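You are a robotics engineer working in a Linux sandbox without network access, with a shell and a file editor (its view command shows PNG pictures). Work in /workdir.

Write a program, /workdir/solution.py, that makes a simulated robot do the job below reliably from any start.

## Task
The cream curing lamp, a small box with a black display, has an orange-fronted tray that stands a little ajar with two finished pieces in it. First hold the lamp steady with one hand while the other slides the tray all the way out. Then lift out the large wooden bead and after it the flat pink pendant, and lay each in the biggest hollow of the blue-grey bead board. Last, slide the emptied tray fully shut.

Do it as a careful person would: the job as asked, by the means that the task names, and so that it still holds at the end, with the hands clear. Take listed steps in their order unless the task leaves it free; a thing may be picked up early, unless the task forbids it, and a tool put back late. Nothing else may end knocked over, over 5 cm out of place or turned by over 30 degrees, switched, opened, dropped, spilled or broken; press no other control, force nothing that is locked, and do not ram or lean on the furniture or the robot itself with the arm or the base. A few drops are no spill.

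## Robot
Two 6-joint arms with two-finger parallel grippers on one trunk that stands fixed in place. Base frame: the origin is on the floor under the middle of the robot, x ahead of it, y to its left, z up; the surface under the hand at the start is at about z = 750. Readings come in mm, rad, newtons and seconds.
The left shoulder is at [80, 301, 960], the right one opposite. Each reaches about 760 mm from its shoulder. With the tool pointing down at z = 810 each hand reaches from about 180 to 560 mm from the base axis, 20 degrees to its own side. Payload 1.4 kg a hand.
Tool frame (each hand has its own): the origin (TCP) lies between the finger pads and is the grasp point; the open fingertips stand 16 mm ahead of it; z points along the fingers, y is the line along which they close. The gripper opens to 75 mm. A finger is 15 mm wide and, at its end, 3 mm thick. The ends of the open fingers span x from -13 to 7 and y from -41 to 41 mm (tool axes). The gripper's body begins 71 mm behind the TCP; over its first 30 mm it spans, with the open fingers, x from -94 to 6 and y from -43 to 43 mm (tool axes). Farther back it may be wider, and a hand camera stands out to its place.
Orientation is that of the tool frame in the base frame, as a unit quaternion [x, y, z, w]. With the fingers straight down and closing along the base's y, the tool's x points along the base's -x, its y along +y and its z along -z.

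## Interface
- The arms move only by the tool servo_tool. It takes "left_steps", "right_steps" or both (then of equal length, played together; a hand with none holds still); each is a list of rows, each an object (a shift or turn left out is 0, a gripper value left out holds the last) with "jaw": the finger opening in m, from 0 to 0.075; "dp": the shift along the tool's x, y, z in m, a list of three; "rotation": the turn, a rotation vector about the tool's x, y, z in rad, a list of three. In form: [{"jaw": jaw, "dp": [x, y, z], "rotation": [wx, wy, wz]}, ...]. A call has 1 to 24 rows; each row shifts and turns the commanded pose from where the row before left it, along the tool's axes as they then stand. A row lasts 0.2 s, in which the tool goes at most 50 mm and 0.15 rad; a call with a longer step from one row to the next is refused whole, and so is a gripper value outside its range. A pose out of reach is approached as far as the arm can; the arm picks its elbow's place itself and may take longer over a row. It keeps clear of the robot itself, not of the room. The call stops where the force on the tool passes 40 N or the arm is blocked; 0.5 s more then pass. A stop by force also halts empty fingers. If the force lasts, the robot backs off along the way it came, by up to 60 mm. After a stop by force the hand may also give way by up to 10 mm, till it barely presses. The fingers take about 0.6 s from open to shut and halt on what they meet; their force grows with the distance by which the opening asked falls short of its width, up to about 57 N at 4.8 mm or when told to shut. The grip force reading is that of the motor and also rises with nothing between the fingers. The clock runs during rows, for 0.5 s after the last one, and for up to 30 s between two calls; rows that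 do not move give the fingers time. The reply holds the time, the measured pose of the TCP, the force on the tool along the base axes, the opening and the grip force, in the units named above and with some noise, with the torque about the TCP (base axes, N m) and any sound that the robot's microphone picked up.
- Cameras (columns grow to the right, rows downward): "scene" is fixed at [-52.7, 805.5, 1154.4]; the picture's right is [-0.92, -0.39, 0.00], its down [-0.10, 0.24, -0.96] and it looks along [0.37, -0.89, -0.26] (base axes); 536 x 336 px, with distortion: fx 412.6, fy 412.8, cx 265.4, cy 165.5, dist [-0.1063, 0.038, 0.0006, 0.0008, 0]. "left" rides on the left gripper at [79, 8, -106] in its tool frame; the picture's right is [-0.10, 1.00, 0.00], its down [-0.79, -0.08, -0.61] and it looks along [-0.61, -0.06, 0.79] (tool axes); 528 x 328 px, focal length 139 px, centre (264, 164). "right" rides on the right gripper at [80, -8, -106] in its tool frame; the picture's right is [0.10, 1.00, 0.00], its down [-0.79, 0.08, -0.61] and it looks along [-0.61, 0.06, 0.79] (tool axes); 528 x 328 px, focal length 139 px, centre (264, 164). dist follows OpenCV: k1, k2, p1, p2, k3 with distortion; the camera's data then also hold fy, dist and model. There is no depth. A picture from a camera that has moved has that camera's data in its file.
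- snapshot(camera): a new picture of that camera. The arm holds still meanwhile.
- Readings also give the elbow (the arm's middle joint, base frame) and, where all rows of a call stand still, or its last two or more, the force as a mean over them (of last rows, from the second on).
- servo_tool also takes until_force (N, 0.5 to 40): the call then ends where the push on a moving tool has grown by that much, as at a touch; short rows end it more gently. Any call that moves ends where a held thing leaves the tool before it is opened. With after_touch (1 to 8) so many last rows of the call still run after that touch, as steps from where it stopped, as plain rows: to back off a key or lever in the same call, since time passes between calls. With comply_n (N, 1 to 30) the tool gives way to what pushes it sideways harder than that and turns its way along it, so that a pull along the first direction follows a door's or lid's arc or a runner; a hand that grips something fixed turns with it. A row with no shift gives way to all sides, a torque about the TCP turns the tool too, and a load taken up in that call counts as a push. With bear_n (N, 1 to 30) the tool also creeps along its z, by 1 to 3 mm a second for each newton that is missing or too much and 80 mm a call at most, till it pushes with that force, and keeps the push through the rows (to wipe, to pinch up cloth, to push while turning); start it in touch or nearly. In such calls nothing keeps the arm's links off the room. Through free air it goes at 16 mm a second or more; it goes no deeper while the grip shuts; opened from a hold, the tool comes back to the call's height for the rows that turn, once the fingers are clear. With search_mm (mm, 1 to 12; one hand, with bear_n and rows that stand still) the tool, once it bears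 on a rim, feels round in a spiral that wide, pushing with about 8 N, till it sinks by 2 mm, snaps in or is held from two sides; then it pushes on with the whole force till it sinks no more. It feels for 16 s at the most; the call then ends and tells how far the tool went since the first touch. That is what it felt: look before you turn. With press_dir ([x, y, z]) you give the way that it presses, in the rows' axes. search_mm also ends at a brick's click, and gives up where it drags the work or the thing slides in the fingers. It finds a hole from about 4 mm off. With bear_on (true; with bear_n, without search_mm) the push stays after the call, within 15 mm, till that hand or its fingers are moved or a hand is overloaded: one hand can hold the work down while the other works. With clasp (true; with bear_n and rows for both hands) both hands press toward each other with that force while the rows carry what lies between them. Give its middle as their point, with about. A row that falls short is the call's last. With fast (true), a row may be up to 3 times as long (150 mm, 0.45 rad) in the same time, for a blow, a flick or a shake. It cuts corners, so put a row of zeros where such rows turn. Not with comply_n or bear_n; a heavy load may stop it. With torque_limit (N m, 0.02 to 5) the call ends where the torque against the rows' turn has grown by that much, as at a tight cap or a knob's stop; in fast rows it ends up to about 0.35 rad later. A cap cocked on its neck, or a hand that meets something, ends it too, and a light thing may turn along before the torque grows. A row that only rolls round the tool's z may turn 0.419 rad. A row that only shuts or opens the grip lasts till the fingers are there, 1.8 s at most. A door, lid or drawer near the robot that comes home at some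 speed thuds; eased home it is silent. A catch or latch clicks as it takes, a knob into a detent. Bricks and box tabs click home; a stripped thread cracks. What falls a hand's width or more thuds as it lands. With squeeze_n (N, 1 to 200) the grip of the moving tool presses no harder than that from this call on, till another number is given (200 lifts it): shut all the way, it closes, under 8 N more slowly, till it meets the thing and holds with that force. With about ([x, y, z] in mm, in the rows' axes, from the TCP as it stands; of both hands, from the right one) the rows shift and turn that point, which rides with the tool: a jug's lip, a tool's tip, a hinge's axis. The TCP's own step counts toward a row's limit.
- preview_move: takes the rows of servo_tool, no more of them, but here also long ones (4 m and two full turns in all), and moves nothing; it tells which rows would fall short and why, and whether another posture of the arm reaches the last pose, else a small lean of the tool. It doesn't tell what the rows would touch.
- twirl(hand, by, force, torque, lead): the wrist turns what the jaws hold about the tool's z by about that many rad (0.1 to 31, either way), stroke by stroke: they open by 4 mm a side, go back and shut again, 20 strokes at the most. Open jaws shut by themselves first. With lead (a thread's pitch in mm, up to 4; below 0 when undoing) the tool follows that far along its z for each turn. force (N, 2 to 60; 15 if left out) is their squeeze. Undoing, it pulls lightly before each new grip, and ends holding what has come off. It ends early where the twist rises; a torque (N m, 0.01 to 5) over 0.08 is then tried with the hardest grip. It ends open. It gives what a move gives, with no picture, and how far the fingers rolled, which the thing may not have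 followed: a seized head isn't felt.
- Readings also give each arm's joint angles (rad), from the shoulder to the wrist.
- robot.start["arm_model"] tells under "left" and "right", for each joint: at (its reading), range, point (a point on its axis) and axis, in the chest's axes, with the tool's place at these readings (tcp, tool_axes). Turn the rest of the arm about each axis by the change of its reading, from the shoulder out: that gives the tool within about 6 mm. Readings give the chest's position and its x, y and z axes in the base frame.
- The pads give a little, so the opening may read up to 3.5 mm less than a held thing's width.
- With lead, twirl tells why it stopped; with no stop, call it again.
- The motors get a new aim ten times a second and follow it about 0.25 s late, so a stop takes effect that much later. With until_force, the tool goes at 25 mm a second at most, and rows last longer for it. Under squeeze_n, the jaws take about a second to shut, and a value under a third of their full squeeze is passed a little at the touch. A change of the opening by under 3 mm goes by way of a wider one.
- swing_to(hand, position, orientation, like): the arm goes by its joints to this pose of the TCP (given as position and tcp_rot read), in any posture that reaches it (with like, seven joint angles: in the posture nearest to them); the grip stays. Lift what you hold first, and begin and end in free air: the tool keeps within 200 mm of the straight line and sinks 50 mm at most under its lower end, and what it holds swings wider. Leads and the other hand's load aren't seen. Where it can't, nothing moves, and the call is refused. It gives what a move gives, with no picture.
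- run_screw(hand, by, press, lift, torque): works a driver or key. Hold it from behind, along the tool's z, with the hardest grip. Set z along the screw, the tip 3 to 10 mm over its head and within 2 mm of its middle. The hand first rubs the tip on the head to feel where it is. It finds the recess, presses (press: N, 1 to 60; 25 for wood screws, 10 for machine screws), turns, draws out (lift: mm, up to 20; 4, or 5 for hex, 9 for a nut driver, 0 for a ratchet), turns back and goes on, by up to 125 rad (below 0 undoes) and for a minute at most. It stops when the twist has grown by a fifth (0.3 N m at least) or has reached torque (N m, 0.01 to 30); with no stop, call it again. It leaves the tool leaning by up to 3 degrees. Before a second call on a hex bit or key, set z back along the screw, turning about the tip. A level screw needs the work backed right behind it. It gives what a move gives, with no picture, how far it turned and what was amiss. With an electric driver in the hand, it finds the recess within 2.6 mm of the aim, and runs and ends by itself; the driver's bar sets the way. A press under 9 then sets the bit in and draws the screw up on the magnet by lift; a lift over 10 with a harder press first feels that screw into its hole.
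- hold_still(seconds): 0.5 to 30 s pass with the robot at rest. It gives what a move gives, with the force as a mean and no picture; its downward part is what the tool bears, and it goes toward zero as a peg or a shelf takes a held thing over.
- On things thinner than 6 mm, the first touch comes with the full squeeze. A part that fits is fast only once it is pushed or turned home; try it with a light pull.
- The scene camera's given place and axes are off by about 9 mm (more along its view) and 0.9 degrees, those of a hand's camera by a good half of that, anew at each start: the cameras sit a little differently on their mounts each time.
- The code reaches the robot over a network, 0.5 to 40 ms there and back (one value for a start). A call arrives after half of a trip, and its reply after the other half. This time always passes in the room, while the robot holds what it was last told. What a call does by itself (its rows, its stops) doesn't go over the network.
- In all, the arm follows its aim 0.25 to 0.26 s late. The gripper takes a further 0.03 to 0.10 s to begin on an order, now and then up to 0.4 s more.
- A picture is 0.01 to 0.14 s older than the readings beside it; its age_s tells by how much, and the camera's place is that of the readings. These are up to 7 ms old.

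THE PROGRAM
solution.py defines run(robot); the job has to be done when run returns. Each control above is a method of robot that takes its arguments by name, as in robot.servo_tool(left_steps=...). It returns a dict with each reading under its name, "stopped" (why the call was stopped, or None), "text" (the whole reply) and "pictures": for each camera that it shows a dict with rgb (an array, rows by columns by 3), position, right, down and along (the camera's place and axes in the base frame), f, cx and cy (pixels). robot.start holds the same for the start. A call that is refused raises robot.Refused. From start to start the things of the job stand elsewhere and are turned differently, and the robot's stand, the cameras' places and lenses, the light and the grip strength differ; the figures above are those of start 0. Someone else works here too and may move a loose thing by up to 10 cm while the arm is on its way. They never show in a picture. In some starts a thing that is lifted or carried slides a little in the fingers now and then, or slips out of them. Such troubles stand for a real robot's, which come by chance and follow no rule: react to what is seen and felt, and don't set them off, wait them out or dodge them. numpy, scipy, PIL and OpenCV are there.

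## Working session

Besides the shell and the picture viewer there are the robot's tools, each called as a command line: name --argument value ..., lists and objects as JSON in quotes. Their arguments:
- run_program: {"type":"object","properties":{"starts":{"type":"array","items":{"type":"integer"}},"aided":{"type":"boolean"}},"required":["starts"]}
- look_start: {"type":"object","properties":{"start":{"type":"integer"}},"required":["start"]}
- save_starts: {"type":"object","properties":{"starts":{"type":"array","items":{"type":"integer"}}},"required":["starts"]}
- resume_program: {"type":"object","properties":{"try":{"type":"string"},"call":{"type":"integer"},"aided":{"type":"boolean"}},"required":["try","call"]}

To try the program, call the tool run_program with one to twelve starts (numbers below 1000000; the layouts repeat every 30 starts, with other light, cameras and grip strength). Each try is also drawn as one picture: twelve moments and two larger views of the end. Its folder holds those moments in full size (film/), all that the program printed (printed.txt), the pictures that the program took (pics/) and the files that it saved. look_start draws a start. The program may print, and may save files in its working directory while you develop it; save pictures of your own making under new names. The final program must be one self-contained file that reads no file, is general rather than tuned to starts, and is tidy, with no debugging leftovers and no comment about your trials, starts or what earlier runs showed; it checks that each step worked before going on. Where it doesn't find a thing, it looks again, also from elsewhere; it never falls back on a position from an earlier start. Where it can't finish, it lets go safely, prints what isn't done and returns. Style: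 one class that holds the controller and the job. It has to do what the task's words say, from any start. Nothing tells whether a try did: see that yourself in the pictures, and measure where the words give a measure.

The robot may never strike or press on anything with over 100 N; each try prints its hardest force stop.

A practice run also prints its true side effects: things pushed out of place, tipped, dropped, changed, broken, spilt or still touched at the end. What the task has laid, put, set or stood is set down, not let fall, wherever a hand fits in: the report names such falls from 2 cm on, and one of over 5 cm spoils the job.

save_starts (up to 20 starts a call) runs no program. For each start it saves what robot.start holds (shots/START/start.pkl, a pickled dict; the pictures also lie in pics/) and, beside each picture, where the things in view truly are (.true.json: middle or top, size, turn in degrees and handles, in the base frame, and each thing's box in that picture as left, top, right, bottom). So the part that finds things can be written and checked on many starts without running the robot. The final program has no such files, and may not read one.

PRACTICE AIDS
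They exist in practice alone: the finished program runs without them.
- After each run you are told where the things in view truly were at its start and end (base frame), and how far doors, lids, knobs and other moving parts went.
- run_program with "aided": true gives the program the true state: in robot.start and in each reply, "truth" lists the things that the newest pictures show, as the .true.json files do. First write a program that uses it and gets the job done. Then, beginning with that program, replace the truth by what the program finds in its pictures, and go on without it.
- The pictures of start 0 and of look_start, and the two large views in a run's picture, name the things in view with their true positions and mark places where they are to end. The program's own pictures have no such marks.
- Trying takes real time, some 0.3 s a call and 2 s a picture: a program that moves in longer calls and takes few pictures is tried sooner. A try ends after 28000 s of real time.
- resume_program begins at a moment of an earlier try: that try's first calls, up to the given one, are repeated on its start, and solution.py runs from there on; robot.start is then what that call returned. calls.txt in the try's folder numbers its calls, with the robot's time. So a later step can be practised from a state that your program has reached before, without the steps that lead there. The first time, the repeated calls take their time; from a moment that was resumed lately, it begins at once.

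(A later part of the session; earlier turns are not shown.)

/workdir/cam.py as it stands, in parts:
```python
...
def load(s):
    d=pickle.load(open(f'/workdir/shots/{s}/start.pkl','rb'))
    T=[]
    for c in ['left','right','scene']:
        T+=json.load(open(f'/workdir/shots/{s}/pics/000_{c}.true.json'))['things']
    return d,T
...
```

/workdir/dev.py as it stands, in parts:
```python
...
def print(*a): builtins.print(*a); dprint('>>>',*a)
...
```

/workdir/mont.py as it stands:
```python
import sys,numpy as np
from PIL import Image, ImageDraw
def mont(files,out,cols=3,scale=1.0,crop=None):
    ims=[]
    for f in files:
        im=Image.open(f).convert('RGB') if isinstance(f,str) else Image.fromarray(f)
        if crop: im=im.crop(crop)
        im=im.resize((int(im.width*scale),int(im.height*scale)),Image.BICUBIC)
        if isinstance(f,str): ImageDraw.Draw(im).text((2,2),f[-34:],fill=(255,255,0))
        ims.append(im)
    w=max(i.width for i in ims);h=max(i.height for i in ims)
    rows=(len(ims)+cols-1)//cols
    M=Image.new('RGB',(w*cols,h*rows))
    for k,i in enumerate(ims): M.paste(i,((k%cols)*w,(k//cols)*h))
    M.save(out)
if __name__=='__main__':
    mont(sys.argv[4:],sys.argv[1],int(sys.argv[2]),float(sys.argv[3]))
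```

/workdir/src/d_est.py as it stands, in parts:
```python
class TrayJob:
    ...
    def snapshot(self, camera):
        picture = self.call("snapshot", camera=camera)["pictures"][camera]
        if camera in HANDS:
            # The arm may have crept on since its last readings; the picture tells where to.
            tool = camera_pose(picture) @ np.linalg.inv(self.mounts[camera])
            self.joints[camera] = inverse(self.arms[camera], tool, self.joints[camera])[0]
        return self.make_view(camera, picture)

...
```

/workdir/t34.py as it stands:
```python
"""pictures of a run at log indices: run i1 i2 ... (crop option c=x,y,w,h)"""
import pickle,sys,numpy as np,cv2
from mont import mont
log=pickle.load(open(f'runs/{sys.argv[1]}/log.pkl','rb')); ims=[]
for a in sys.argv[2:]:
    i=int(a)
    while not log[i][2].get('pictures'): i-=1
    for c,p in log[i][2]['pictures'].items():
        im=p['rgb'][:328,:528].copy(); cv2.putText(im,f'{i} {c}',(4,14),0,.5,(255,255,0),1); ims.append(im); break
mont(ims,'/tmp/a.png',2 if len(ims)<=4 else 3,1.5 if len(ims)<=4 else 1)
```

resume_program --try "020_start14" --call 45

```text
start 14: the program ran to its end; ended at 158 s after 3 calls; force stops 0; side effects: none; picture: runs/021_start14/film.png
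truly, at the start (base frame, mm): uv resin lamp middle [535.0, 115.0, 790.0], turned -59.0 degrees; uv lamp tray middle [499.0, 93.0, 768.0], slid to 20.0 (shut 0.0, open 95.0); large wooden bead middle [488.0, 112.0, 771.0], turned -59.0 degrees; near bead board big well top [630.0, -165.0, 754.0], turned -126.0 degrees; resin pendant middle [511.0, 83.0, 766.0], turned -59.0 degrees; hair claw jaw middle [425.0, -320.0, 767.0], turned to -0.0 degrees (shut 0.0, open 38.0); clear elastic spool middle [521.0, -207.0, 770.0], turned -126.0 degrees; lid middle [304.0, -410.0, 815.0], turned -135.0 degrees; orange segment hair claw middle [427.0, -318.0, 757.0], turned -135.0 degrees; cotton drawstring pouch middle [426.0, -331.0, 752.0], its own corners [[416.0, -254.0, 756.0], [348.0, -325.0, 756.0], [427.0, -404.0, 750.0], [494.0, -344.0, 752.0]], 100% lying open; uv lamp start key middle [530.0, 65.0, 829.0], slid to -0.0 (shut 0.0, open 2.0); jar of blue pony beads middle [304.0, -410.0, 784.0], turned -135.0 degrees; near bead board middle [594.0, -138.0, 757.0], turned -126.0 degrees; pouch drawstring middle [407.0, -401.0, 752.0]; lid middle [251.0, -463.0, 815.0], turned -135.0 degrees; white triangle scoop middle [615.0, -37.0, 770.0], turned 80.0 degrees
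truly, at the end (base frame, mm): uv resin lamp middle [536.0, 115.0, 790.0], turned -59.0 degrees; uv lamp tray middle [435.0, 55.0, 768.0], slid to 94.5 (shut 0.0, open 95.0); large wooden bead middle [424.0, 75.0, 771.0], turned -59.0 degrees; near bead board big well top [630.0, -165.0, 754.0], turned -126.0 degrees; resin pendant middle [447.0, 46.0, 766.0], turned -59.0 degrees; uv lamp start key middle [530.0, 65.0, 829.0], slid to -0.0 (shut 0.0, open 2.0); uv resin lamp cord middle [619.0, 152.0, 769.0]; uv resin lamp plug middle [632.0, 141.0, 771.0], turned -138.0 degrees; white triangle scoop middle [615.0, -37.0, 770.0], turned 80.0 degrees; near bead board middle [594.0, -138.0, 757.0], turned -126.0 degrees; clear elastic spool middle [521.0, -207.0, 770.0], turned -126.0 degrees; hair claw jaw middle [425.0, -320.0, 767.0], turned to -0.0 degrees (shut 0.0, open 38.0); orange segment hair claw middle [427.0, -318.0, 757.0], turned -135.0 degrees; cotton drawstring pouch middle [426.0, -331.0, 752.0], its own corners [[416.0, -254.0, 756.0], [348.0, -325.0, 756.0], [427.0, -404.0, 750.0], [494.0, -344.0, 752.0]], 100% lying open; metal bangle middle [838.0, 96.0, 753.0], turned -135.0 degrees
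truly, parts that move: uv lamp tray slides from 0 (shut) to 95 (open) mm: 20 at the start, 20 to 94.5 on the way, 94.5 at the end; hair claw jaw turns from 0 (shut) to 38 (open) degrees: -0 at the start, -0 to -0 on the way, -0 at the end; uv lamp start key slides from 0 (shut) to 2 (open) mm: -0 at the start, -0 to -0 on the way, -0 at the end
```

resume_program --try "020_start14" --call 50

```text
start 14: the program ran to its end; ended at 165 s after 3 calls; force stops 0; side effects: uv lamp plug tipped; uv tray is still touched; picture: runs/022_start14/film.png
truly, at the start (base frame, mm): uv resin lamp middle [535.0, 115.0, 790.0], turned -59.0 degrees; uv lamp tray middle [499.0, 93.0, 768.0], slid to 20.0 (shut 0.0, open 95.0); large wooden bead middle [488.0, 112.0, 771.0], turned -59.0 degrees; near bead board big well top [630.0, -165.0, 754.0], turned -126.0 degrees; resin pendant middle [511.0, 83.0, 766.0], turned -59.0 degrees; hair claw jaw middle [425.0, -320.0, 767.0], turned to -0.0 degrees (shut 0.0, open 38.0); clear elastic spool middle [521.0, -207.0, 770.0], turned -126.0 degrees; lid middle [304.0, -410.0, 815.0], turned -135.0 degrees; orange segment hair claw middle [427.0, -318.0, 757.0], turned -135.0 degrees; cotton drawstring pouch middle [426.0, -331.0, 752.0], its own corners [[416.0, -254.0, 756.0], [348.0, -325.0, 756.0], [427.0, -404.0, 750.0], [494.0, -344.0, 752.0]], 100% lying open; uv lamp start key middle [530.0, 65.0, 829.0], slid to -0.0 (shut 0.0, open 2.0); jar of blue pony beads middle [304.0, -410.0, 784.0], turned -135.0 degrees; near bead board middle [594.0, -138.0, 757.0], turned -126.0 degrees; pouch drawstring middle [407.0, -401.0, 752.0]; lid middle [251.0, -463.0, 815.0], turned -135.0 degrees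; white triangle scoop middle [615.0, -37.0, 770.0], turned 80.0 degrees
truly, at the end (base frame, mm): uv resin lamp middle [536.0, 114.0, 790.0], turned -60.0 degrees; uv lamp tray middle [435.0, 55.0, 768.0], slid to 94.6 (shut 0.0, open 95.0); large wooden bead middle [424.0, 75.0, 771.0], turned -59.0 degrees; near bead board big well top [630.0, -165.0, 754.0], turned -126.0 degrees; resin pendant middle [447.0, 45.0, 766.0], turned -59.0 degrees; uv lamp start key middle [530.0, 65.0, 829.0], slid to -0.0 (shut 0.0, open 2.0); white triangle scoop middle [615.0, -37.0, 770.0], turned 80.0 degrees; uv resin lamp cord middle [631.0, 157.0, 762.0]; uv resin lamp plug middle [639.0, 149.0, 771.0], turned -169.0 degrees; near bead board middle [594.0, -138.0, 757.0], turned -126.0 degrees; clear elastic spool middle [521.0, -207.0, 770.0], turned -126.0 degrees; hair claw jaw middle [425.0, -320.0, 767.0], turned to -0.0 degrees (shut 0.0, open 38.0); cotton drawstring pouch middle [426.0, -331.0, 752.0], its own corners [[416.0, -254.0, 756.0], [348.0, -325.0, 756.0], [427.0, -404.0, 750.0], [494.0, -344.0, 752.0]], 100% lying open; metal bangle middle [838.0, 96.0, 753.0], turned -135.0 degrees
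truly, parts that move: uv lamp tray slides from 0 (shut) to 95 (open) mm: 20 at the start, 20 to 94.6 on the way, 94.6 at the end; hair claw jaw turns from 0 (shut) to 38 (open) degrees: -0 at the start, -0 to -0 on the way, -0 at the end; uv lamp start key slides from 0 (shut) to 2 (open) mm: -0 at the start, -0 to -0 on the way, -0 at the end
```

resume_program --try "020_start14" --call 53

```text
start 14: the program ran to its end; ended at 170 s after 3 calls; force stops 0; side effects: uv lamp plug tipped; wood bead is still touched; picture: runs/023_start14/film.png
truly, at the start (base frame, mm): uv resin lamp middle [535.0, 115.0, 790.0], turned -59.0 degrees; uv lamp tray middle [499.0, 93.0, 768.0], slid to 20.0 (shut 0.0, open 95.0); large wooden bead middle [488.0, 112.0, 771.0], turned -59.0 degrees; near bead board big well top [630.0, -165.0, 754.0], turned -126.0 degrees; resin pendant middle [511.0, 83.0, 766.0], turned -59.0 degrees; hair claw jaw middle [425.0, -320.0, 767.0], turned to -0.0 degrees (shut 0.0, open 38.0); clear elastic spool middle [521.0, -207.0, 770.0], turned -126.0 degrees; lid middle [304.0, -410.0, 815.0], turned -135.0 degrees; orange segment hair claw middle [427.0, -318.0, 757.0], turned -135.0 degrees; cotton drawstring pouch middle [426.0, -331.0, 752.0], its own corners [[416.0, -254.0, 756.0], [348.0, -325.0, 756.0], [427.0, -404.0, 750.0], [494.0, -344.0, 752.0]], 100% lying open; uv lamp start key middle [530.0, 65.0, 829.0], slid to -0.0 (shut 0.0, open 2.0); jar of blue pony beads middle [304.0, -410.0, 784.0], turned -135.0 degrees; near bead board middle [594.0, -138.0, 757.0], turned -126.0 degrees; pouch drawstring middle [407.0, -401.0, 752.0]; lid middle [251.0, -463.0, 815.0], turned -135.0 degrees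; white triangle scoop middle [615.0, -37.0, 770.0], turned 80.0 degrees
truly, at the end (base frame, mm): uv resin lamp middle [536.0, 115.0, 790.0], turned -60.0 degrees; uv lamp tray middle [435.0, 56.0, 768.0], slid to 94.2 (shut 0.0, open 95.0); large wooden bead middle [422.0, 71.0, 848.0], turned -62.0 degrees; near bead board big well top [630.0, -165.0, 754.0], turned -126.0 degrees; resin pendant middle [448.0, 46.0, 766.0], turned -59.0 degrees; uv lamp start key middle [530.0, 65.0, 829.0], slid to -0.0 (shut 0.0, open 2.0); white triangle scoop middle [615.0, -37.0, 770.0], turned 80.0 degrees; uv resin lamp cord middle [632.0, 154.0, 766.0]; uv resin lamp plug middle [643.0, 150.0, 772.0], turned 172.0 degrees; near bead board middle [594.0, -138.0, 757.0], turned -126.0 degrees; clear elastic spool middle [521.0, -207.0, 770.0], turned -126.0 degrees; hair claw jaw middle [425.0, -320.0, 767.0], turned to -0.0 degrees (shut 0.0, open 38.0); cotton drawstring pouch middle [426.0, -331.0, 752.0], its own corners [[416.0, -254.0, 756.0], [348.0, -325.0, 756.0], [427.0, -404.0, 750.0], [494.0, -344.0, 752.0]], 100% lying open; metal bangle middle [838.0, 96.0, 753.0], turned -135.0 degrees
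truly, parts that move: uv lamp tray slides from 0 (shut) to 95 (open) mm: 20 at the start, 20 to 94.3 on the way, 94.2 at the end; hair claw jaw turns from 0 (shut) to 38 (open) degrees: -0 at the start, -0 to -0 on the way, -0 at the end; uv lamp start key slides from 0 (shut) to 2 (open) mm: -0 at the start, -0 to -0 on the way, -0 at the end
```

```bash
cd /workdir && cat > t41.py <<'EOF'
"""lamp shift per stage, from rounded truth"""
import pickle,glob,sys,numpy as np,re
tot={}
for f in sorted(sum([glob.glob(f'runs/{p}_*/log.pkl') for p in sys.argv[1:]],[])):
    log=pickle.load(open(f,'rb')); last=None; stage=[]; out=[]
    for n,k,r in log:
        if n=='note': stage.append(k['tag'])
        if r.get('pictures'):
            T={t['name']:t for t in r.get('truth',[]) or []}
            if 'uv resin lamp' in T and 'uv lamp start key' in T:
                v=np.r_[T['uv resin lamp']['centre'][:2],T['uv lamp start key']['centre'][:2],T['uv lamp start key']['handles'][0][:2]][:4]
                if last is not None and stage:
                    s='shut' if 'front' in stage else 'pull' if 'hook' in stage else 'pick' if 'pick' in stage else 'hold' if 'hold' in stage else 'other'
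                    d=np.abs(v-last).sum(); tot.setdefault(s,[]).append(d); out.append(f'{s}:{d:.0f}')
                last=v; stage=[]
    print(f.split('/')[1],*out)
for s,d in tot.items(): print(s,len(d),'mean |shift| per axis %.2f'%(np.mean(np.minimum(d,8))/4))
EOF
python3 t41.py 017 018 019 020
```

```text
017_start0 hold:0 pull:0 pick:0 pick:0 pick:0 other:0 shut:0
017_start1 hold:0 pull:0 pick:0 other:0 pick:0 other:0 shut:0
017_start20 hold:0 pull:0 pick:0 pick:0 other:0 shut:0
017_start27 hold:0 pull:0 pick:0 pick:0 shut:0
018_start10 hold:0 pull:0 pick:0 other:0 pick:0 other:0 shut:0
018_start11 hold:0 pull:0 pick:0 other:0 pick:0 other:0 shut:0
018_start3 hold:0 pull:1 pick:0 other:0 pick:0 shut:0
018_start4 hold:0 pull:1 pick:0 other:0 pick:0 other:0 shut:0
018_start6 hold:0 pull:1 pick:0 other:0 pick:0 other:0
018_start7 hold:0 pull:0 pick:0 pick:0 pick:0 pick:0 shut:0
018_start8 hold:5 pull:3 pick:0 other:0 pick:2 other:0 shut:2
018_start9 hold:0 pull:0 pick:0 other:0 pick:0 pick:0 other:0 shut:0
019_start13 hold:0 pull:0 pick:0 other:0 pick:0 other:0 pick:0 other:0 pick:2 other:0 shut:0 shut:0 shut:0 shut:0 shut:0
019_start14 hold:1 pull:0 pick:0 pick:0 other:0 shut:0
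019_start15 hold:0 pull:0 pick:1 pick:0 shut:2
019_start16 hold:0 pull:0 pick:0 pick:0 other:0 shut:0
019_start17 hold:0 pull:0 pick:0 pick:0 shut:0
019_start18 hold:1 pull:0 pick:0 other:0 pick:0 pick:0 other:0 shut:0
019_start19 hold:0 pull:0 pick:0 other:0 pick:0 other:0 shut:0
019_start6 hold:0 pull:0 pick:0 other:0 pick:1 other:0 shut:0
020_start13 hold:0 pull:0 pick:0 other:0 pick:0 other:0 pick:0 other:0 pick:0 other:0 shut:0 shut:0 shut:0 shut:1 shut:2
020_start14 hold:1 pull:0 pick:0 other:0 pick:0 other:0 shut:0
020_start21 hold:0 pull:0 pick:0 other:0 pick:1 pick:0 pick:1 pick:0 pick:1 pick:0 pick:1 pick:0 pick:0 pick:3 pick:1
020_start22 hold:0 pull:0 pick:0 pick:0 shut:35 shut:26 shut:23 shut:9 shut:8
020_start23 hold:0 pull:1 pick:0 pick:0 shut:0
020_start24 hold:0 pull:0 pick:0 other:0 pick:0 shut:0
020_start25 hold:0 pull:0 pick:0 other:0 pick:0 other:0 pick:0 other:0 shut:0
020_start26 hold:0 pull:0 pick:0 other:0 pick:0 other:0 shut:0
hold 28 mean |shift| per axis 0.07
pull 28 mean |shift| per axis 0.06
pick 76 mean |shift| per axis 0.05
other 42 mean |shift| per axis 0.00
shut 38 mean |shift| per axis 0.31
```

```bash
cd /workdir && python3 - <<'EOF'
import pickle
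for run,idxs in (('020_start21',(124,156)),('020_start14',(75,77,79))):
    log=pickle.load(open(f'runs/{run}/log.pkl','rb')); c=0
    for i,(n,k,r) in enumerate(log):
        if n in('servo_tool','snapshot','swing_to','hold_still'): c+=1
        if i in idxs: print(run,i,n,'call',c,r.get('time_s'))
EOF
grep -n " 124\.\| 15[78]\." runs/020_start21/calls.txt
cat > solution.py <<'EOF'
def run(robot):
    for c in ('scene','left'):
        r=robot.snapshot(camera=c)
        for t in r['truth']:
            if 'lamp' in t['name']: print(t)
EOF
```

```text
020_start21 124 servo_tool call 75 124.1
020_start21 156 servo_tool call 93 157.7
020_start14 75 servo_tool call 49 102.4
020_start14 77 servo_tool call 50 103.1
020_start14 79 servo_tool call 51 105.0
75:75 124.1 s servo_tool
76:76 124.8 s servo_tool
93:93 157.7 s servo_tool
94:94 158.4 s servo_tool
```

resume_program --try "020_start21" --call 75 --aided true

```text
start 21: the program ran to its end; ended at 124 s after 2 calls; force stops 0; side effects: uv tray is still touched; picture: runs/024_start21/film.png
truly, at the start (base frame, mm): uv resin lamp middle [392.0, -23.0, 790.0], turned -11.0 degrees; uv lamp tray middle [384.0, -64.0, 768.0], slid to 20.0 (shut 0.0, open 95.0); large wooden bead middle [362.0, -60.0, 771.0], turned -10.0 degrees; near bead board big well top [638.0, -171.0, 754.0], turned -90.0 degrees; resin pendant middle [399.0, -61.0, 766.0], turned -10.0 degrees; uv lamp start key middle [426.0, -60.0, 829.0], slid to -0.0 (shut 0.0, open 2.0); uv resin lamp cord middle [419.0, 66.0, 769.0]; uv resin lamp plug middle [436.0, 68.0, 771.0], turned -92.0 degrees; clear elastic spool middle [576.0, -269.0, 770.0], turned -90.0 degrees; hair claw jaw middle [576.0, -376.0, 767.0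], turned to -0.0 degrees (shut 0.0, open 38.0); orange segment hair claw middle [577.0, -373.0, 757.0], turned -90.0 degrees; cotton drawstring pouch middle [585.0, -383.0, 752.0], its own corners [[524.0, -336.0, 756.0], [526.0, -434.0, 756.0], [637.0, -434.0, 750.0], [642.0, -345.0, 752.0]], 100% lying open; lid middle [555.0, -525.0, 815.0], turned -90.0 degrees; near bead board middle [593.0, -171.0, 757.0], turned -90.0 degrees; pouch drawstring middle [631.0, -333.0, 753.0]; jar of blue pony beads middle [555.0, -525.0, 784.0], turned -90.0 degrees
truly, at the end (base frame, mm): uv resin lamp middle [392.0, -25.0, 792.0], turned -11.0 degrees; uv lamp tray middle [370.0, -136.0, 765.0], slid to 93.1 (shut 0.0, open 95.0); large wooden bead middle [638.0, -191.0, 761.0], turned -80.0 degrees; near bead board big well top [638.0, -171.0, 754.0], turned -90.0 degrees; uv lamp start key middle [425.0, -63.0, 830.0], slid to -0.0 (shut 0.0, open 2.0); white triangle scoop middle [550.0, -77.0, 770.0], turned 116.0 degrees; near bead board middle [593.0, -171.0, 757.0], turned -90.0 degrees; uv resin lamp cord middle [422.0, 73.0, 769.0]; uv resin lamp plug middle [431.0, 73.0, 769.0], turned -117.0 degrees; clear elastic spool middle [576.0, -269.0, 770.0], turned -90.0 degrees; hair claw jaw middle [576.0, -376.0, 767.0], turned to -0.0 degrees (shut 0.0, open 38.0); orange segment hair claw middle [577.0, -373.0, 757.0], turned -90.0 degrees; pouch drawstring middle [631.0, -333.0, 753.0]; cotton drawstring pouch middle [585.0, -383.0, 752.0], its own corners [[524.0, -336.0, 756.0], [526.0, -434.0, 756.0], [637.0, -434.0, 750.0], [642.0, -345.0, 752.0]], 100% lying open; metal bangle middle [575.0, 210.0, 753.0], turned -90.0 degrees; pouch drawstring middle [621.0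, -446.0, 752.0]
truly, parts that move: uv lamp tray slides from 0 (shut) to 95 (open) mm: 20 at the start, 20 to 95 on the way, 93.1 at the end; uv lamp start key slides from 0 (shut) to 2 (open) mm: -0 at the start, -0 to -0 on the way, -0 at the end; hair claw jaw turns from 0 (shut) to 38 (open) degrees: -0 at the start, -0 to -0 on the way, -0 at the end; tweezer arm turns from 0 (shut) to 8 (open) degrees: -0 at the start, -0 to -0 on the way, -0 at the end; dial turns from 0 (shut) to 355 (open) degrees: 0 at the start, 0 to 0 on the way, 0 at the end
{'name': 'uv resin lamp', 'centre': [392.0, -25.0, 792.0], 'size': [152.0, 121.0, 80.0], 'yaw': -11.0, 'tilt': 3, 'foot_top_z': [750.0, 835.0]}
{'name': 'uv lamp tray', 'centre': [370.0, -136.0, 765.0], 'handles': [[359.0, -193.0, 778.0]], 'moves': 'slides', 'axis': [-0.19, -0.98, -0.05], 'now': 93.2, 'shut_open': [0.0, 95.0]}
{'name': 'uv lamp start key', 'centre': [425.0, -63.0, 830.0], 'handles': [[425.0, -63.0, 832.0]], 'moves': 'slides', 'axis': [0.01, 0.05, -1.0], 'now': -0.0, 'shut_open': [0.0, 2.0]}
{'name': 'uv resin lamp cord', 'centre': [422.0, 73.0, 769.0], 'corners': [[458.0, 86.0, 760.0], [428.0, 103.0, 792.0], [368.0, 43.0, 769.0], [374.0, 42.0, 773.0]], 'top_z': 798.0}
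{'name': 'uv resin lamp plug', 'centre': [431.0, 73.0, 769.0], 'size': [36.0, 40.0, 43.0], 'yaw': -117.0, 'tilt': 36, 'foot_top_z': [738.0, 800.0]}
{'name': 'uv resin lamp', 'centre': [392.0, -25.0, 792.0], 'size': [152.0, 121.0, 80.0], 'yaw': -11.0, 'tilt': 3, 'foot_top_z': [750.0, 835.0]}
{'name': 'uv lamp tray', 'centre': [370.0, -136.0, 765.0], 'handles': [[359.0, -193.0, 778.0]], 'moves': 'slides', 'axis': [-0.19, -0.98, -0.05], 'now': 93.1, 'shut_open': [0.0, 95.0]}
{'name': 'uv lamp start key', 'centre': [425.0, -63.0, 830.0], 'handles': [[425.0, -63.0, 832.0]], 'moves': 'slides', 'axis': [0.01, 0.05, -1.0], 'now': -0.0, 'shut_open': [0.0, 2.0]}
{'name': 'uv resin lamp cord', 'centre': [422.0, 73.0, 769.0], 'corners': [[458.0, 86.0, 760.0], [428.0, 103.0, 792.0], [368.0, 43.0, 769.0], [374.0, 42.0, 773.0]], 'top_z': 798.0}
{'name': 'uv resin lamp plug', 'centre': [431.0, 73.0, 769.0], 'size': [36.0, 40.0, 43.0], 'yaw': -117.0, 'tilt': 36, 'foot_top_z': [738.0, 800.0]}
```

resume_program --try "020_start21" --call 93 --aided true

```text
start 21: the program ran to its end; ended at 158 s after 2 calls; force stops 0; side effects: uv tray is still touched; picture: runs/025_start21/film.png
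truly, at the start (base frame, mm): uv resin lamp middle [392.0, -23.0, 790.0], turned -11.0 degrees; uv lamp tray middle [384.0, -64.0, 768.0], slid to 20.0 (shut 0.0, open 95.0); large wooden bead middle [362.0, -60.0, 771.0], turned -10.0 degrees; near bead board big well top [638.0, -171.0, 754.0], turned -90.0 degrees; resin pendant middle [399.0, -61.0, 766.0], turned -10.0 degrees; uv lamp start key middle [426.0, -60.0, 829.0], slid to -0.0 (shut 0.0, open 2.0); uv resin lamp cord middle [419.0, 66.0, 769.0]; uv resin lamp plug middle [436.0, 68.0, 771.0], turned -92.0 degrees; clear elastic spool middle [576.0, -269.0, 770.0], turned -90.0 degrees; hair claw jaw middle [576.0, -376.0, 767.0], turned to -0.0 degrees (shut 0.0, open 38.0); orange segment hair claw middle [577.0, -373.0, 757.0], turned -90.0 degrees; cotton drawstring pouch middle [585.0, -383.0, 752.0], its own corners [[524.0, -336.0, 756.0], [526.0, -434.0, 756.0], [637.0, -434.0, 750.0], [642.0, -345.0, 752.0]], 100% lying open; lid middle [555.0, -525.0, 815.0], turned -90.0 degrees; near bead board middle [593.0, -171.0, 757.0], turned -90.0 degrees; pouch drawstring middle [631.0, -333.0, 753.0]; jar of blue pony beads middle [555.0, -525.0, 784.0], turned -90.0 degrees
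truly, at the end (base frame, mm): uv resin lamp middle [391.0, -27.0, 795.0], turned -10.0 degrees; uv lamp tray middle [373.0, -130.0, 763.0], slid to 85.8 (shut 0.0, open 95.0); large wooden bead middle [638.0, -191.0, 761.0], turned -80.0 degrees; near bead board big well top [638.0, -171.0, 754.0], turned -90.0 degrees; resin pendant middle [372.0, -151.0, 758.0], turned -108.0 degrees; uv lamp start key middle [425.0, -67.0, 831.0], slid to -0.0 (shut 0.0, open 2.0); white triangle scoop middle [550.0, -77.0, 770.0], turned 116.0 degrees; near bead board middle [593.0, -171.0, 757.0], turned -90.0 degrees; uv resin lamp cord middle [421.0, 73.0, 771.0]; uv resin lamp plug middle [430.0, 73.0, 770.0], turned -118.0 degrees; clear elastic spool middle [576.0, -269.0, 770.0], turned -90.0 degrees; hair claw jaw middle [576.0, -376.0, 767.0], turned to -0.0 degrees (shut 0.0, open 38.0); orange segment hair claw middle [577.0, -373.0, 757.0], turned -90.0 degrees; cotton drawstring pouch middle [585.0, -383.0, 752.0], its own corners [[524.0, -336.0, 756.0], [526.0, -434.0, 756.0], [637.0, -434.0, 750.0], [642.0, -345.0, 752.0]], 100% lying open; pouch drawstring middle [631.0, -333.0, 753.0]; pouch drawstring middle [621.0, -446.0, 752.0]
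truly, parts that move: uv lamp tray slides from 0 (shut) to 95 (open) mm: 20 at the start, 20 to 93.2 on the way, 85.8 at the end; uv lamp start key slides from 0 (shut) to 2 (open) mm: -0 at the start, -0 to -0 on the way, -0 at the end; hair claw jaw turns from 0 (shut) to 38 (open) degrees: -0 at the start, -0 to -0 on the way, -0 at the end; dial turns from 0 (shut) to 355 (open) degrees: 0 at the start, 0 to 0 on the way, 0 at the end; cleaner start key slides from 0 (shut) to 2 (open) mm: -0 at the start, -0 to -0 on the way, -0 at the end
{'name': 'uv resin lamp', 'centre': [391.0, -27.0, 795.0], 'size': [152.0, 121.0, 80.0], 'yaw': -10.0, 'tilt': 6, 'foot_top_z': [749.0, 841.0]}
{'name': 'uv lamp tray', 'centre': [373.0, -130.0, 763.0], 'handles': [[362.0, -188.0, 773.0]], 'moves': 'slides', 'axis': [-0.18, -0.98, -0.1], 'now': 85.8, 'shut_open': [0.0, 95.0]}
{'name': 'uv lamp start key', 'centre': [425.0, -67.0, 831.0], 'handles': [[425.0, -68.0, 833.0]], 'moves': 'slides', 'axis': [0.02, 0.1, -0.99], 'now': -0.0, 'shut_open': [0.0, 2.0]}
{'name': 'uv resin lamp cord', 'centre': [421.0, 73.0, 771.0], 'corners': [[456.0, 85.0, 758.0], [428.0, 105.0, 791.0], [368.0, 42.0, 776.0], [373.0, 40.0, 780.0]], 'top_z': 798.0}
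{'name': 'uv resin lamp plug', 'centre': [430.0, 73.0, 770.0], 'size': [36.0, 40.0, 43.0], 'yaw': -118.0, 'tilt': 37, 'foot_top_z': [737.0, 802.0]}
{'name': 'uv resin lamp', 'centre': [391.0, -27.0, 795.0], 'size': [152.0, 121.0, 80.0], 'yaw': -10.0, 'tilt': 6, 'foot_top_z': [749.0, 841.0]}
{'name': 'uv lamp tray', 'centre': [373.0, -130.0, 763.0], 'handles': [[362.0, -188.0, 773.0]], 'moves': 'slides', 'axis': [-0.18, -0.98, -0.1], 'now': 85.8, 'shut_open': [0.0, 95.0]}
{'name': 'uv lamp start key', 'centre': [425.0, -67.0, 831.0], 'handles': [[425.0, -68.0, 833.0]], 'moves': 'slides', 'axis': [0.02, 0.1, -0.99], 'now': -0.0, 'shut_open': [0.0, 2.0]}
{'name': 'uv resin lamp cord', 'centre': [421.0, 73.0, 771.0], 'corners': [[456.0, 85.0, 758.0], [428.0, 105.0, 791.0], [368.0, 42.0, 776.0], [373.0, 40.0, 780.0]], 'top_z': 798.0}
{'name': 'uv resin lamp plug', 'centre': [430.0, 73.0, 770.0], 'size': [36.0, 40.0, 43.0], 'yaw': -118.0, 'tilt': 37, 'foot_top_z': [737.0, 802.0]}
```

resume_program --try "020_start14" --call 49 --aided true

```text
start 14: the program ran to its end; ended at 102 s after 2 calls; force stops 0; side effects: uv lamp plug tipped; uv tray is still touched; picture: runs/026_start14/film.png
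truly, at the start (base frame, mm): uv resin lamp middle [535.0, 115.0, 790.0], turned -59.0 degrees; uv lamp tray middle [499.0, 93.0, 768.0], slid to 20.0 (shut 0.0, open 95.0); large wooden bead middle [488.0, 112.0, 771.0], turned -59.0 degrees; near bead board big well top [630.0, -165.0, 754.0], turned -126.0 degrees; resin pendant middle [511.0, 83.0, 766.0], turned -59.0 degrees; hair claw jaw middle [425.0, -320.0, 767.0], turned to -0.0 degrees (shut 0.0, open 38.0); clear elastic spool middle [521.0, -207.0, 770.0], turned -126.0 degrees; lid middle [304.0, -410.0, 815.0], turned -135.0 degrees; orange segment hair claw middle [427.0, -318.0, 757.0], turned -135.0 degrees; cotton drawstring pouch middle [426.0, -331.0, 752.0], its own corners [[416.0, -254.0, 756.0], [348.0, -325.0, 756.0], [427.0, -404.0, 750.0], [494.0, -344.0, 752.0]], 100% lying open; uv lamp start key middle [530.0, 65.0, 829.0], slid to -0.0 (shut 0.0, open 2.0); jar of blue pony beads middle [304.0, -410.0, 784.0], turned -135.0 degrees; near bead board middle [594.0, -138.0, 757.0], turned -126.0 degrees; pouch drawstring middle [407.0, -401.0, 752.0]; lid middle [251.0, -463.0, 815.0], turned -135.0 degrees; white triangle scoop middle [615.0, -37.0, 770.0], turned 80.0 degrees
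truly, at the end (base frame, mm): uv resin lamp middle [536.0, 114.0, 790.0], turned -60.0 degrees; uv lamp tray middle [435.0, 56.0, 768.0], slid to 94.4 (shut 0.0, open 95.0); large wooden bead middle [424.0, 75.0, 771.0], turned -59.0 degrees; near bead board big well top [630.0, -165.0, 754.0], turned -126.0 degrees; resin pendant middle [447.0, 46.0, 766.0], turned -59.0 degrees; uv lamp start key middle [530.0, 65.0, 829.0], slid to -0.0 (shut 0.0, open 2.0); white triangle scoop middle [615.0, -37.0, 770.0], turned 80.0 degrees; uv resin lamp cord middle [626.0, 161.0, 770.0]; uv resin lamp plug middle [635.0, 155.0, 771.0], turned -172.0 degrees; near bead board middle [594.0, -138.0, 757.0], turned -126.0 degrees; clear elastic spool middle [521.0, -207.0, 770.0], turned -126.0 degrees; hair claw jaw middle [425.0, -320.0, 767.0], turned to -0.0 degrees (shut 0.0, open 38.0); cotton drawstring pouch middle [426.0, -331.0, 752.0], its own corners [[416.0, -254.0, 756.0], [348.0, -325.0, 756.0], [427.0, -404.0, 750.0], [494.0, -344.0, 752.0]], 100% lying open; metal bangle middle [838.0, 96.0, 753.0], turned -135.0 degrees
truly, parts that move: uv lamp tray slides from 0 (shut) to 95 (open) mm: 20 at the start, 20 to 94.5 on the way, 94.4 at the end; hair claw jaw turns from 0 (shut) to 38 (open) degrees: -0 at the start, -0 to -0 on the way, -0 at the end; uv lamp start key slides from 0 (shut) to 2 (open) mm: -0 at the start, -0 to -0 on the way, -0 at the end
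{'name': 'uv resin lamp', 'centre': [536.0, 114.0, 790.0], 'size': [152.0, 121.0, 80.0], 'yaw': -60.0, 'tilt': 0, 'foot_top_z': [750.0, 830.0]}
{'name': 'uv lamp tray', 'centre': [435.0, 56.0, 768.0], 'handles': [[386.0, 27.0, 784.0]], 'moves': 'slides', 'axis': [-0.86, -0.51, 0.0], 'now': 94.4, 'shut_open': [0.0, 95.0]}
{'name': 'uv lamp start key', 'centre': [530.0, 65.0, 829.0], 'handles': [[530.0, 65.0, 831.0]], 'moves': 'slides', 'axis': [0.0, 0.0, -1.0], 'now': -0.0, 'shut_open': [0.0, 2.0]}
{'name': 'uv resin lamp cord', 'centre': [626.0, 163.0, 770.0], 'corners': [[649.0, 135.0, 767.0], [661.0, 161.0, 780.0], [574.0, 180.0, 760.0], [570.0, 176.0, 764.0]], 'top_z': 788.0}
{'name': 'uv resin lamp plug', 'centre': [635.0, 158.0, 771.0], 'size': [36.0, 40.0, 43.0], 'yaw': -168.0, 'tilt': 8, 'foot_top_z': [747.0, 795.0]}
{'name': 'uv resin lamp', 'centre': [536.0, 114.0, 790.0], 'size': [152.0, 121.0, 80.0], 'yaw': -60.0, 'tilt': 0, 'foot_top_z': [750.0, 830.0]}
{'name': 'uv lamp tray', 'centre': [435.0, 56.0, 768.0], 'handles': [[386.0, 27.0, 784.0]], 'moves': 'slides', 'axis': [-0.86, -0.51, 0.0], 'now': 94.4, 'shut_open': [0.0, 95.0]}
{'name': 'uv lamp start key', 'centre': [530.0, 65.0, 829.0], 'handles': [[530.0, 65.0, 831.0]], 'moves': 'slides', 'axis': [0.0, 0.0, -1.0], 'now': -0.0, 'shut_open': [0.0, 2.0]}
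{'name': 'uv resin lamp cord', 'centre': [626.0, 161.0, 770.0], 'corners': [[655.0, 134.0, 767.0], [660.0, 164.0, 782.0], [574.0, 180.0, 760.0], [570.0, 176.0, 764.0]], 'top_z': 790.0}
{'name': 'uv resin lamp plug', 'centre': [635.0, 156.0, 771.0], 'size': [36.0, 40.0, 43.0], 'yaw': -171.0, 'tilt': 13, 'foot_top_z': [746.0, 796.0]}
```

```bash
cd /workdir && grep " see .*board\|Trouble" runs/020_start14/dev.txt | cut -c1-120; echo; grep " see \|piece.* bead\|Trouble\|carry" runs/020_start25/dev.txt | cut -c1-190 | sed -n 14,52p
```

```text
[3 t0] see scene board OK 0.28/30/-0.02/d0 0.72/76/0.51/d0
[4 t0] see right board OK 0.74/62/0.43/d16
[5 t0] see left board -- 0.54/54/0.16/d4
[11 t10] see right board OK 0.77/75/0.51/d23
[57 t80] see left board OK 0.84/51/0.49/d6
[85 t114] see right board -- 0.18/16/-0.01/d43
[87 t114] see scene board -- 0.64/41/0.53/d2
[89 t114] see left board -- 0.65/33/0.39/d7
>>> Trouble: the board is not to be seen where it was.
[94 t127] see left board OK 0.82/87/0.50/d9
[99 t137] see right board OK 0.83/73/0.53/d7
[102 t140] see right board OK 0.73/59/0.48/d5
[121 t160] see right board OK 0.88/59/0.54/d6
[127 t162] see right board OK 0.91/44/0.40/d3
[151 t186] see right board -- 0.06/4/-0.12/d46
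[153 t186] see scene board -- 0.68/58/0.55/d8
[155 t186] see left board -- 0.63/34/0.38/d5
>>> Trouble: the board is not to be seen where it was.
[160 t200] see left board OK 0.81/86/0.51/d3
[165 t210] see right board -- 0.12/7/-0.23/d81
[167 t210] see scene board OK 0.70/60/0.55/d8
[170 t213] see right board -- 0.11/8/-0.06/d31
[172 t213] see right board -- 0.15/11/0.07/d124
[174 t213] see scene board OK 0.76/48/0.56/d4
[194 t230] see right board -- 0.18/13/0.01/d121
[200 t234] see right board OK 0.85/72/0.55/d3
[206 t236] see right board OK 0.84/61/0.53/d7
[239 t290] see right board OK 0.86/72/0.57/d8
[245 t292] see right board OK 0.84/69/0.56/d3

[39 t58] see left lamp OK 0.96/70/0.81/d24 trav 20.5 20.0
[42 t60] see left lamp OK 0.93/56/0.77/d12 trav 20.1 20.0
[58 t83] see left lamp OK 0.95/84/0.81/d11 trav 95.5 95.0
[61 t85] see left lamp OK 0.95/73/0.97/d7 trav 95.2 95.0
[62 t85] see left board -- 0.00/0/0.00/d0
[64 t85] piece left bead tray [ -24.3 -118.6   14. ] loop None err [ 4.6 -0.9 -7.7] 1 ['0.48 0.08 1.25 0.97 0.00 0.21 0.37', '0.58 0.03 0.58 0.94 0.00 0.24 0.30', '0.32 0.25 1.08 0.50 0.00 0
[65 t85] carry right 4.5 3.9 0.6 []
[69 t97] see right lamp OK 0.85/68/0.91/d6 trav 93.9 95.0
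[70 t97] piece right bead tray [ -23.9 -116.9   14. ] loop None err [ 4.8 -3.6 -6.8] 1 ['0.35 0.05 1.08 0.91 0.00 0.17 0.34', '0.17 0.01 1.05 0.44 0.00 0.08 0.33', '0.28 0.29 1.10 0.28 0.00 
[73 t99] see right lamp -- 0.52/43/0.81/d25g trav None 95.0
[74 t99] piece right bead -- ['0.35 0.12 1.02 0.66 0.00 0.16 0.28', '0.24 0.12 0.71 0.25 0.00 0.11 0.30']
>>> Trouble: the bead is no longer where it was.
[81 t114] see left lamp OK 0.96/83/0.90/d7 trav 94.9 95.0
[82 t114] see left board -- 0.85/22/0.00/d5
[84 t114] piece left bead tray [ -21.9 -117.8   14. ] loop None err [ 4.  -5.5 -6.7] 1 ['0.42 -0.10 1.14 1.00 0.00 0.20 0.45', '-0.03 -0.01 0.22 0.00 0.00 -0.02 0.40', '0.27 -0.10 0.50 0.97 
[85 t114] carry right 3.8 3.2 0.6 []
[89 t125] see right lamp OK 0.80/66/0.91/d3 trav 95.6 95.0
[90 t125] piece right bead tray [ -24.  -117.3   14. ] loop None err [ 5.3 -3.7 -6.7] 1 ['0.34 0.06 1.06 0.94 0.00 0.17 0.32', '-0.10 0.17 1.44 0.91 0.00 0.23 0.03']
[93 t127] see right lamp -- 0.48/40/0.74/d4g trav None 95.0
[94 t127] piece right bead -- ['0.34 0.12 1.00 0.72 0.00 0.17 0.24', '0.20 0.11 1.03 0.28 0.00 0.12 0.31']
>>> Trouble: the bead is no longer where it was.
[101 t142] see left lamp OK 0.93/78/0.91/d4 trav 94.8 95.0
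[102 t142] see left board -- 0.71/2/0.00/d3
[104 t142] piece left bead tray [ -22.3 -117.6   14. ] loop None err [ 4.4 -5.4 -6.5] 1 ['0.38 -0.10 1.12 1.00 0.00 0.19 0.36', '-0.10 -0.00 1.58 0.00 0.00 -0.05 0.04', '0.30 -0.10 0.50 0.94
[105 t142] carry right 3.9 3.3 0.6 []
[109 t153] see right lamp OK 0.79/65/0.91/d2 trav 96.0 95.0
[110 t153] piece right bead tray [ -22.7 -117.5   14. ] loop None err [ 4.6 -5.4 -6.7] 1 ['0.35 0.08 1.08 0.91 0.00 0.17 0.31', '0.18 0.01 0.81 0.44 0.00 0.10 0.17']
[113 t155] see right lamp -- 0.63/53/0.80/d5g trav None 95.0
[114 t155] piece right bead tray [ -28.2 -116.5   14. ] loop None err [ 8.2 -1.2 -6.7] 1 ['0.35 0.12 1.00 0.75 0.00 0.16 0.30', '0.23 0.12 0.58 0.34 0.00 0.10 0.28']
[128 t171] see right board OK 0.87/74/0.56/d6
[131 t173] see right board OK 0.79/64/0.51/d5
[144 t186] see right lamp OK 0.77/61/0.75/d10 trav None 89.7
[145 t186] see right board OK 0.90/76/0.53/d9
[147 t186] piece right bead big hollow [26.9 39.2  4. ] loop None err [-1.7 -8.4 -7.5] 1 ['0.43 -0.10 1.13 1.00 0.00 0.19 0.42', '0.03 0.02 0.85 0.22 0.00 0.01 0.05', '0.01 0.01 0.80 0.22 0.
[151 t195] see left lamp OK 0.96/54/0.79/d2 trav 89.9 89.7
[152 t195] see left board -- 0.81/17/0.00/d15
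[153 t195] piece left bead -- []
[157 t198] see left lamp OK 0.81/68/0.79/d4 trav 89.9 89.7
[158 t198] carry left 1.8 0.8 0.3 [410. -40.   0.]
```

```bash
cd /workdir && python3 t34.py 020_start14 85 151 165 170 194 99 && cp /tmp/a.png /tmp/b.png && python3 t34.py 020_start25 69 73 93 113 && cat offline.py
```

```text
import sys,pickle,glob,os,time,json
import numpy as np, cv2
from types import SimpleNamespace
from mont import mont
np.set_printoptions(suppress=True,precision=1,linewidth=220)
src=''.join(open(f).read() for f in sorted(glob.glob('/workdir/src/[a-y]_*.py')))
os.makedirs(f'/tmp/j{os.getpid()}',exist_ok=True); open(f'/tmp/j{os.getpid()}/job_all.py','w').write(src); sys.path.insert(0,f'/tmp/j{os.getpid()}')
from job_all import *
import job_all
def tr(T,n): return [t for t in T if t['name']==n][0]
def true_frames(T):
    out={}
    for k,n in(('lamp','uv resin lamp'),('board','near bead board')):
        t=[t for t in T if t['name']==n]
        if t: out[k]=pose(*t[0]['centre'][:2],750,t[0]['yaw']*DEG)
    return out
def err(J,k,F):
    v=J.state[STATE[k]]; return np.r_[v[:3]-F[k][:3,3],wrap(v[3]-np.arctan2(F[k][1,0],F[k][0,0]))/DEG,v[4:]/DEG]
def draw(view,fits,s=2):
    im=view.picture['rgb'].copy(); im[view.free<.5]=(im[view.free<.5]*.6+[60,0,0]).astype(np.uint8)
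    im=cv2.resize(im,None,fx=s,fy=s,interpolation=cv2.INTER_CUBIC)
    for thing,f in fits:
        eye=local(f.frame,(0,0,0)); O=[o for _,o,_ in (lamp_outline if thing=='lamp' else board_outline)(eye,True)]
        if f.travel is not None: O.append(panel_outline(eye,f.travel))
        for x in (project(view.picture,carry(f.frame,np.vstack(O)[:,:3]))+.5)*s:
            if abs(x).max()<5000: cv2.circle(im,(int(x[0]),int(x[1])),1,(0,255,0),-1)
    return im
def replay(run):
    log=pickle.load(open(f'/workdir/runs/{run}/log.pkl','rb'))
    J=TrayJob(SimpleNamespace(start=log[0][2]))
    for i,(n,k,r) in enumerate(log):
        J.read(r)
        for c,p in r.get('pictures',{}).items(): yield J,i,J.make_view(c,p),r
def entries(run):
    """yield J,i,kind,args,reply,last view with the logged filter state"""
    log=pickle.load(open(f'/workdir/runs/{run}/log.pkl','rb'))
    J=TrayJob(SimpleNamespace(start=log[0][2])); last=None; J.truth=[]
    for i,(n,k,r) in enumerate(log):
        if n in('state','note','piece'):
            J.state=r['state'].copy(); J.travel=r['travel']; J.covariance=r['cov'].copy(); J.found=set(r['found'])
        else:
            J.read(r)
            for c,p in r.get('pictures',{}).items():
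                st=J.state.copy(),J.covariance.copy(); last=J.make_view(c,p); J.state,J.covariance=st; J.truth=r.get('truth',[])
        yield J,i,n,k,r,last
```

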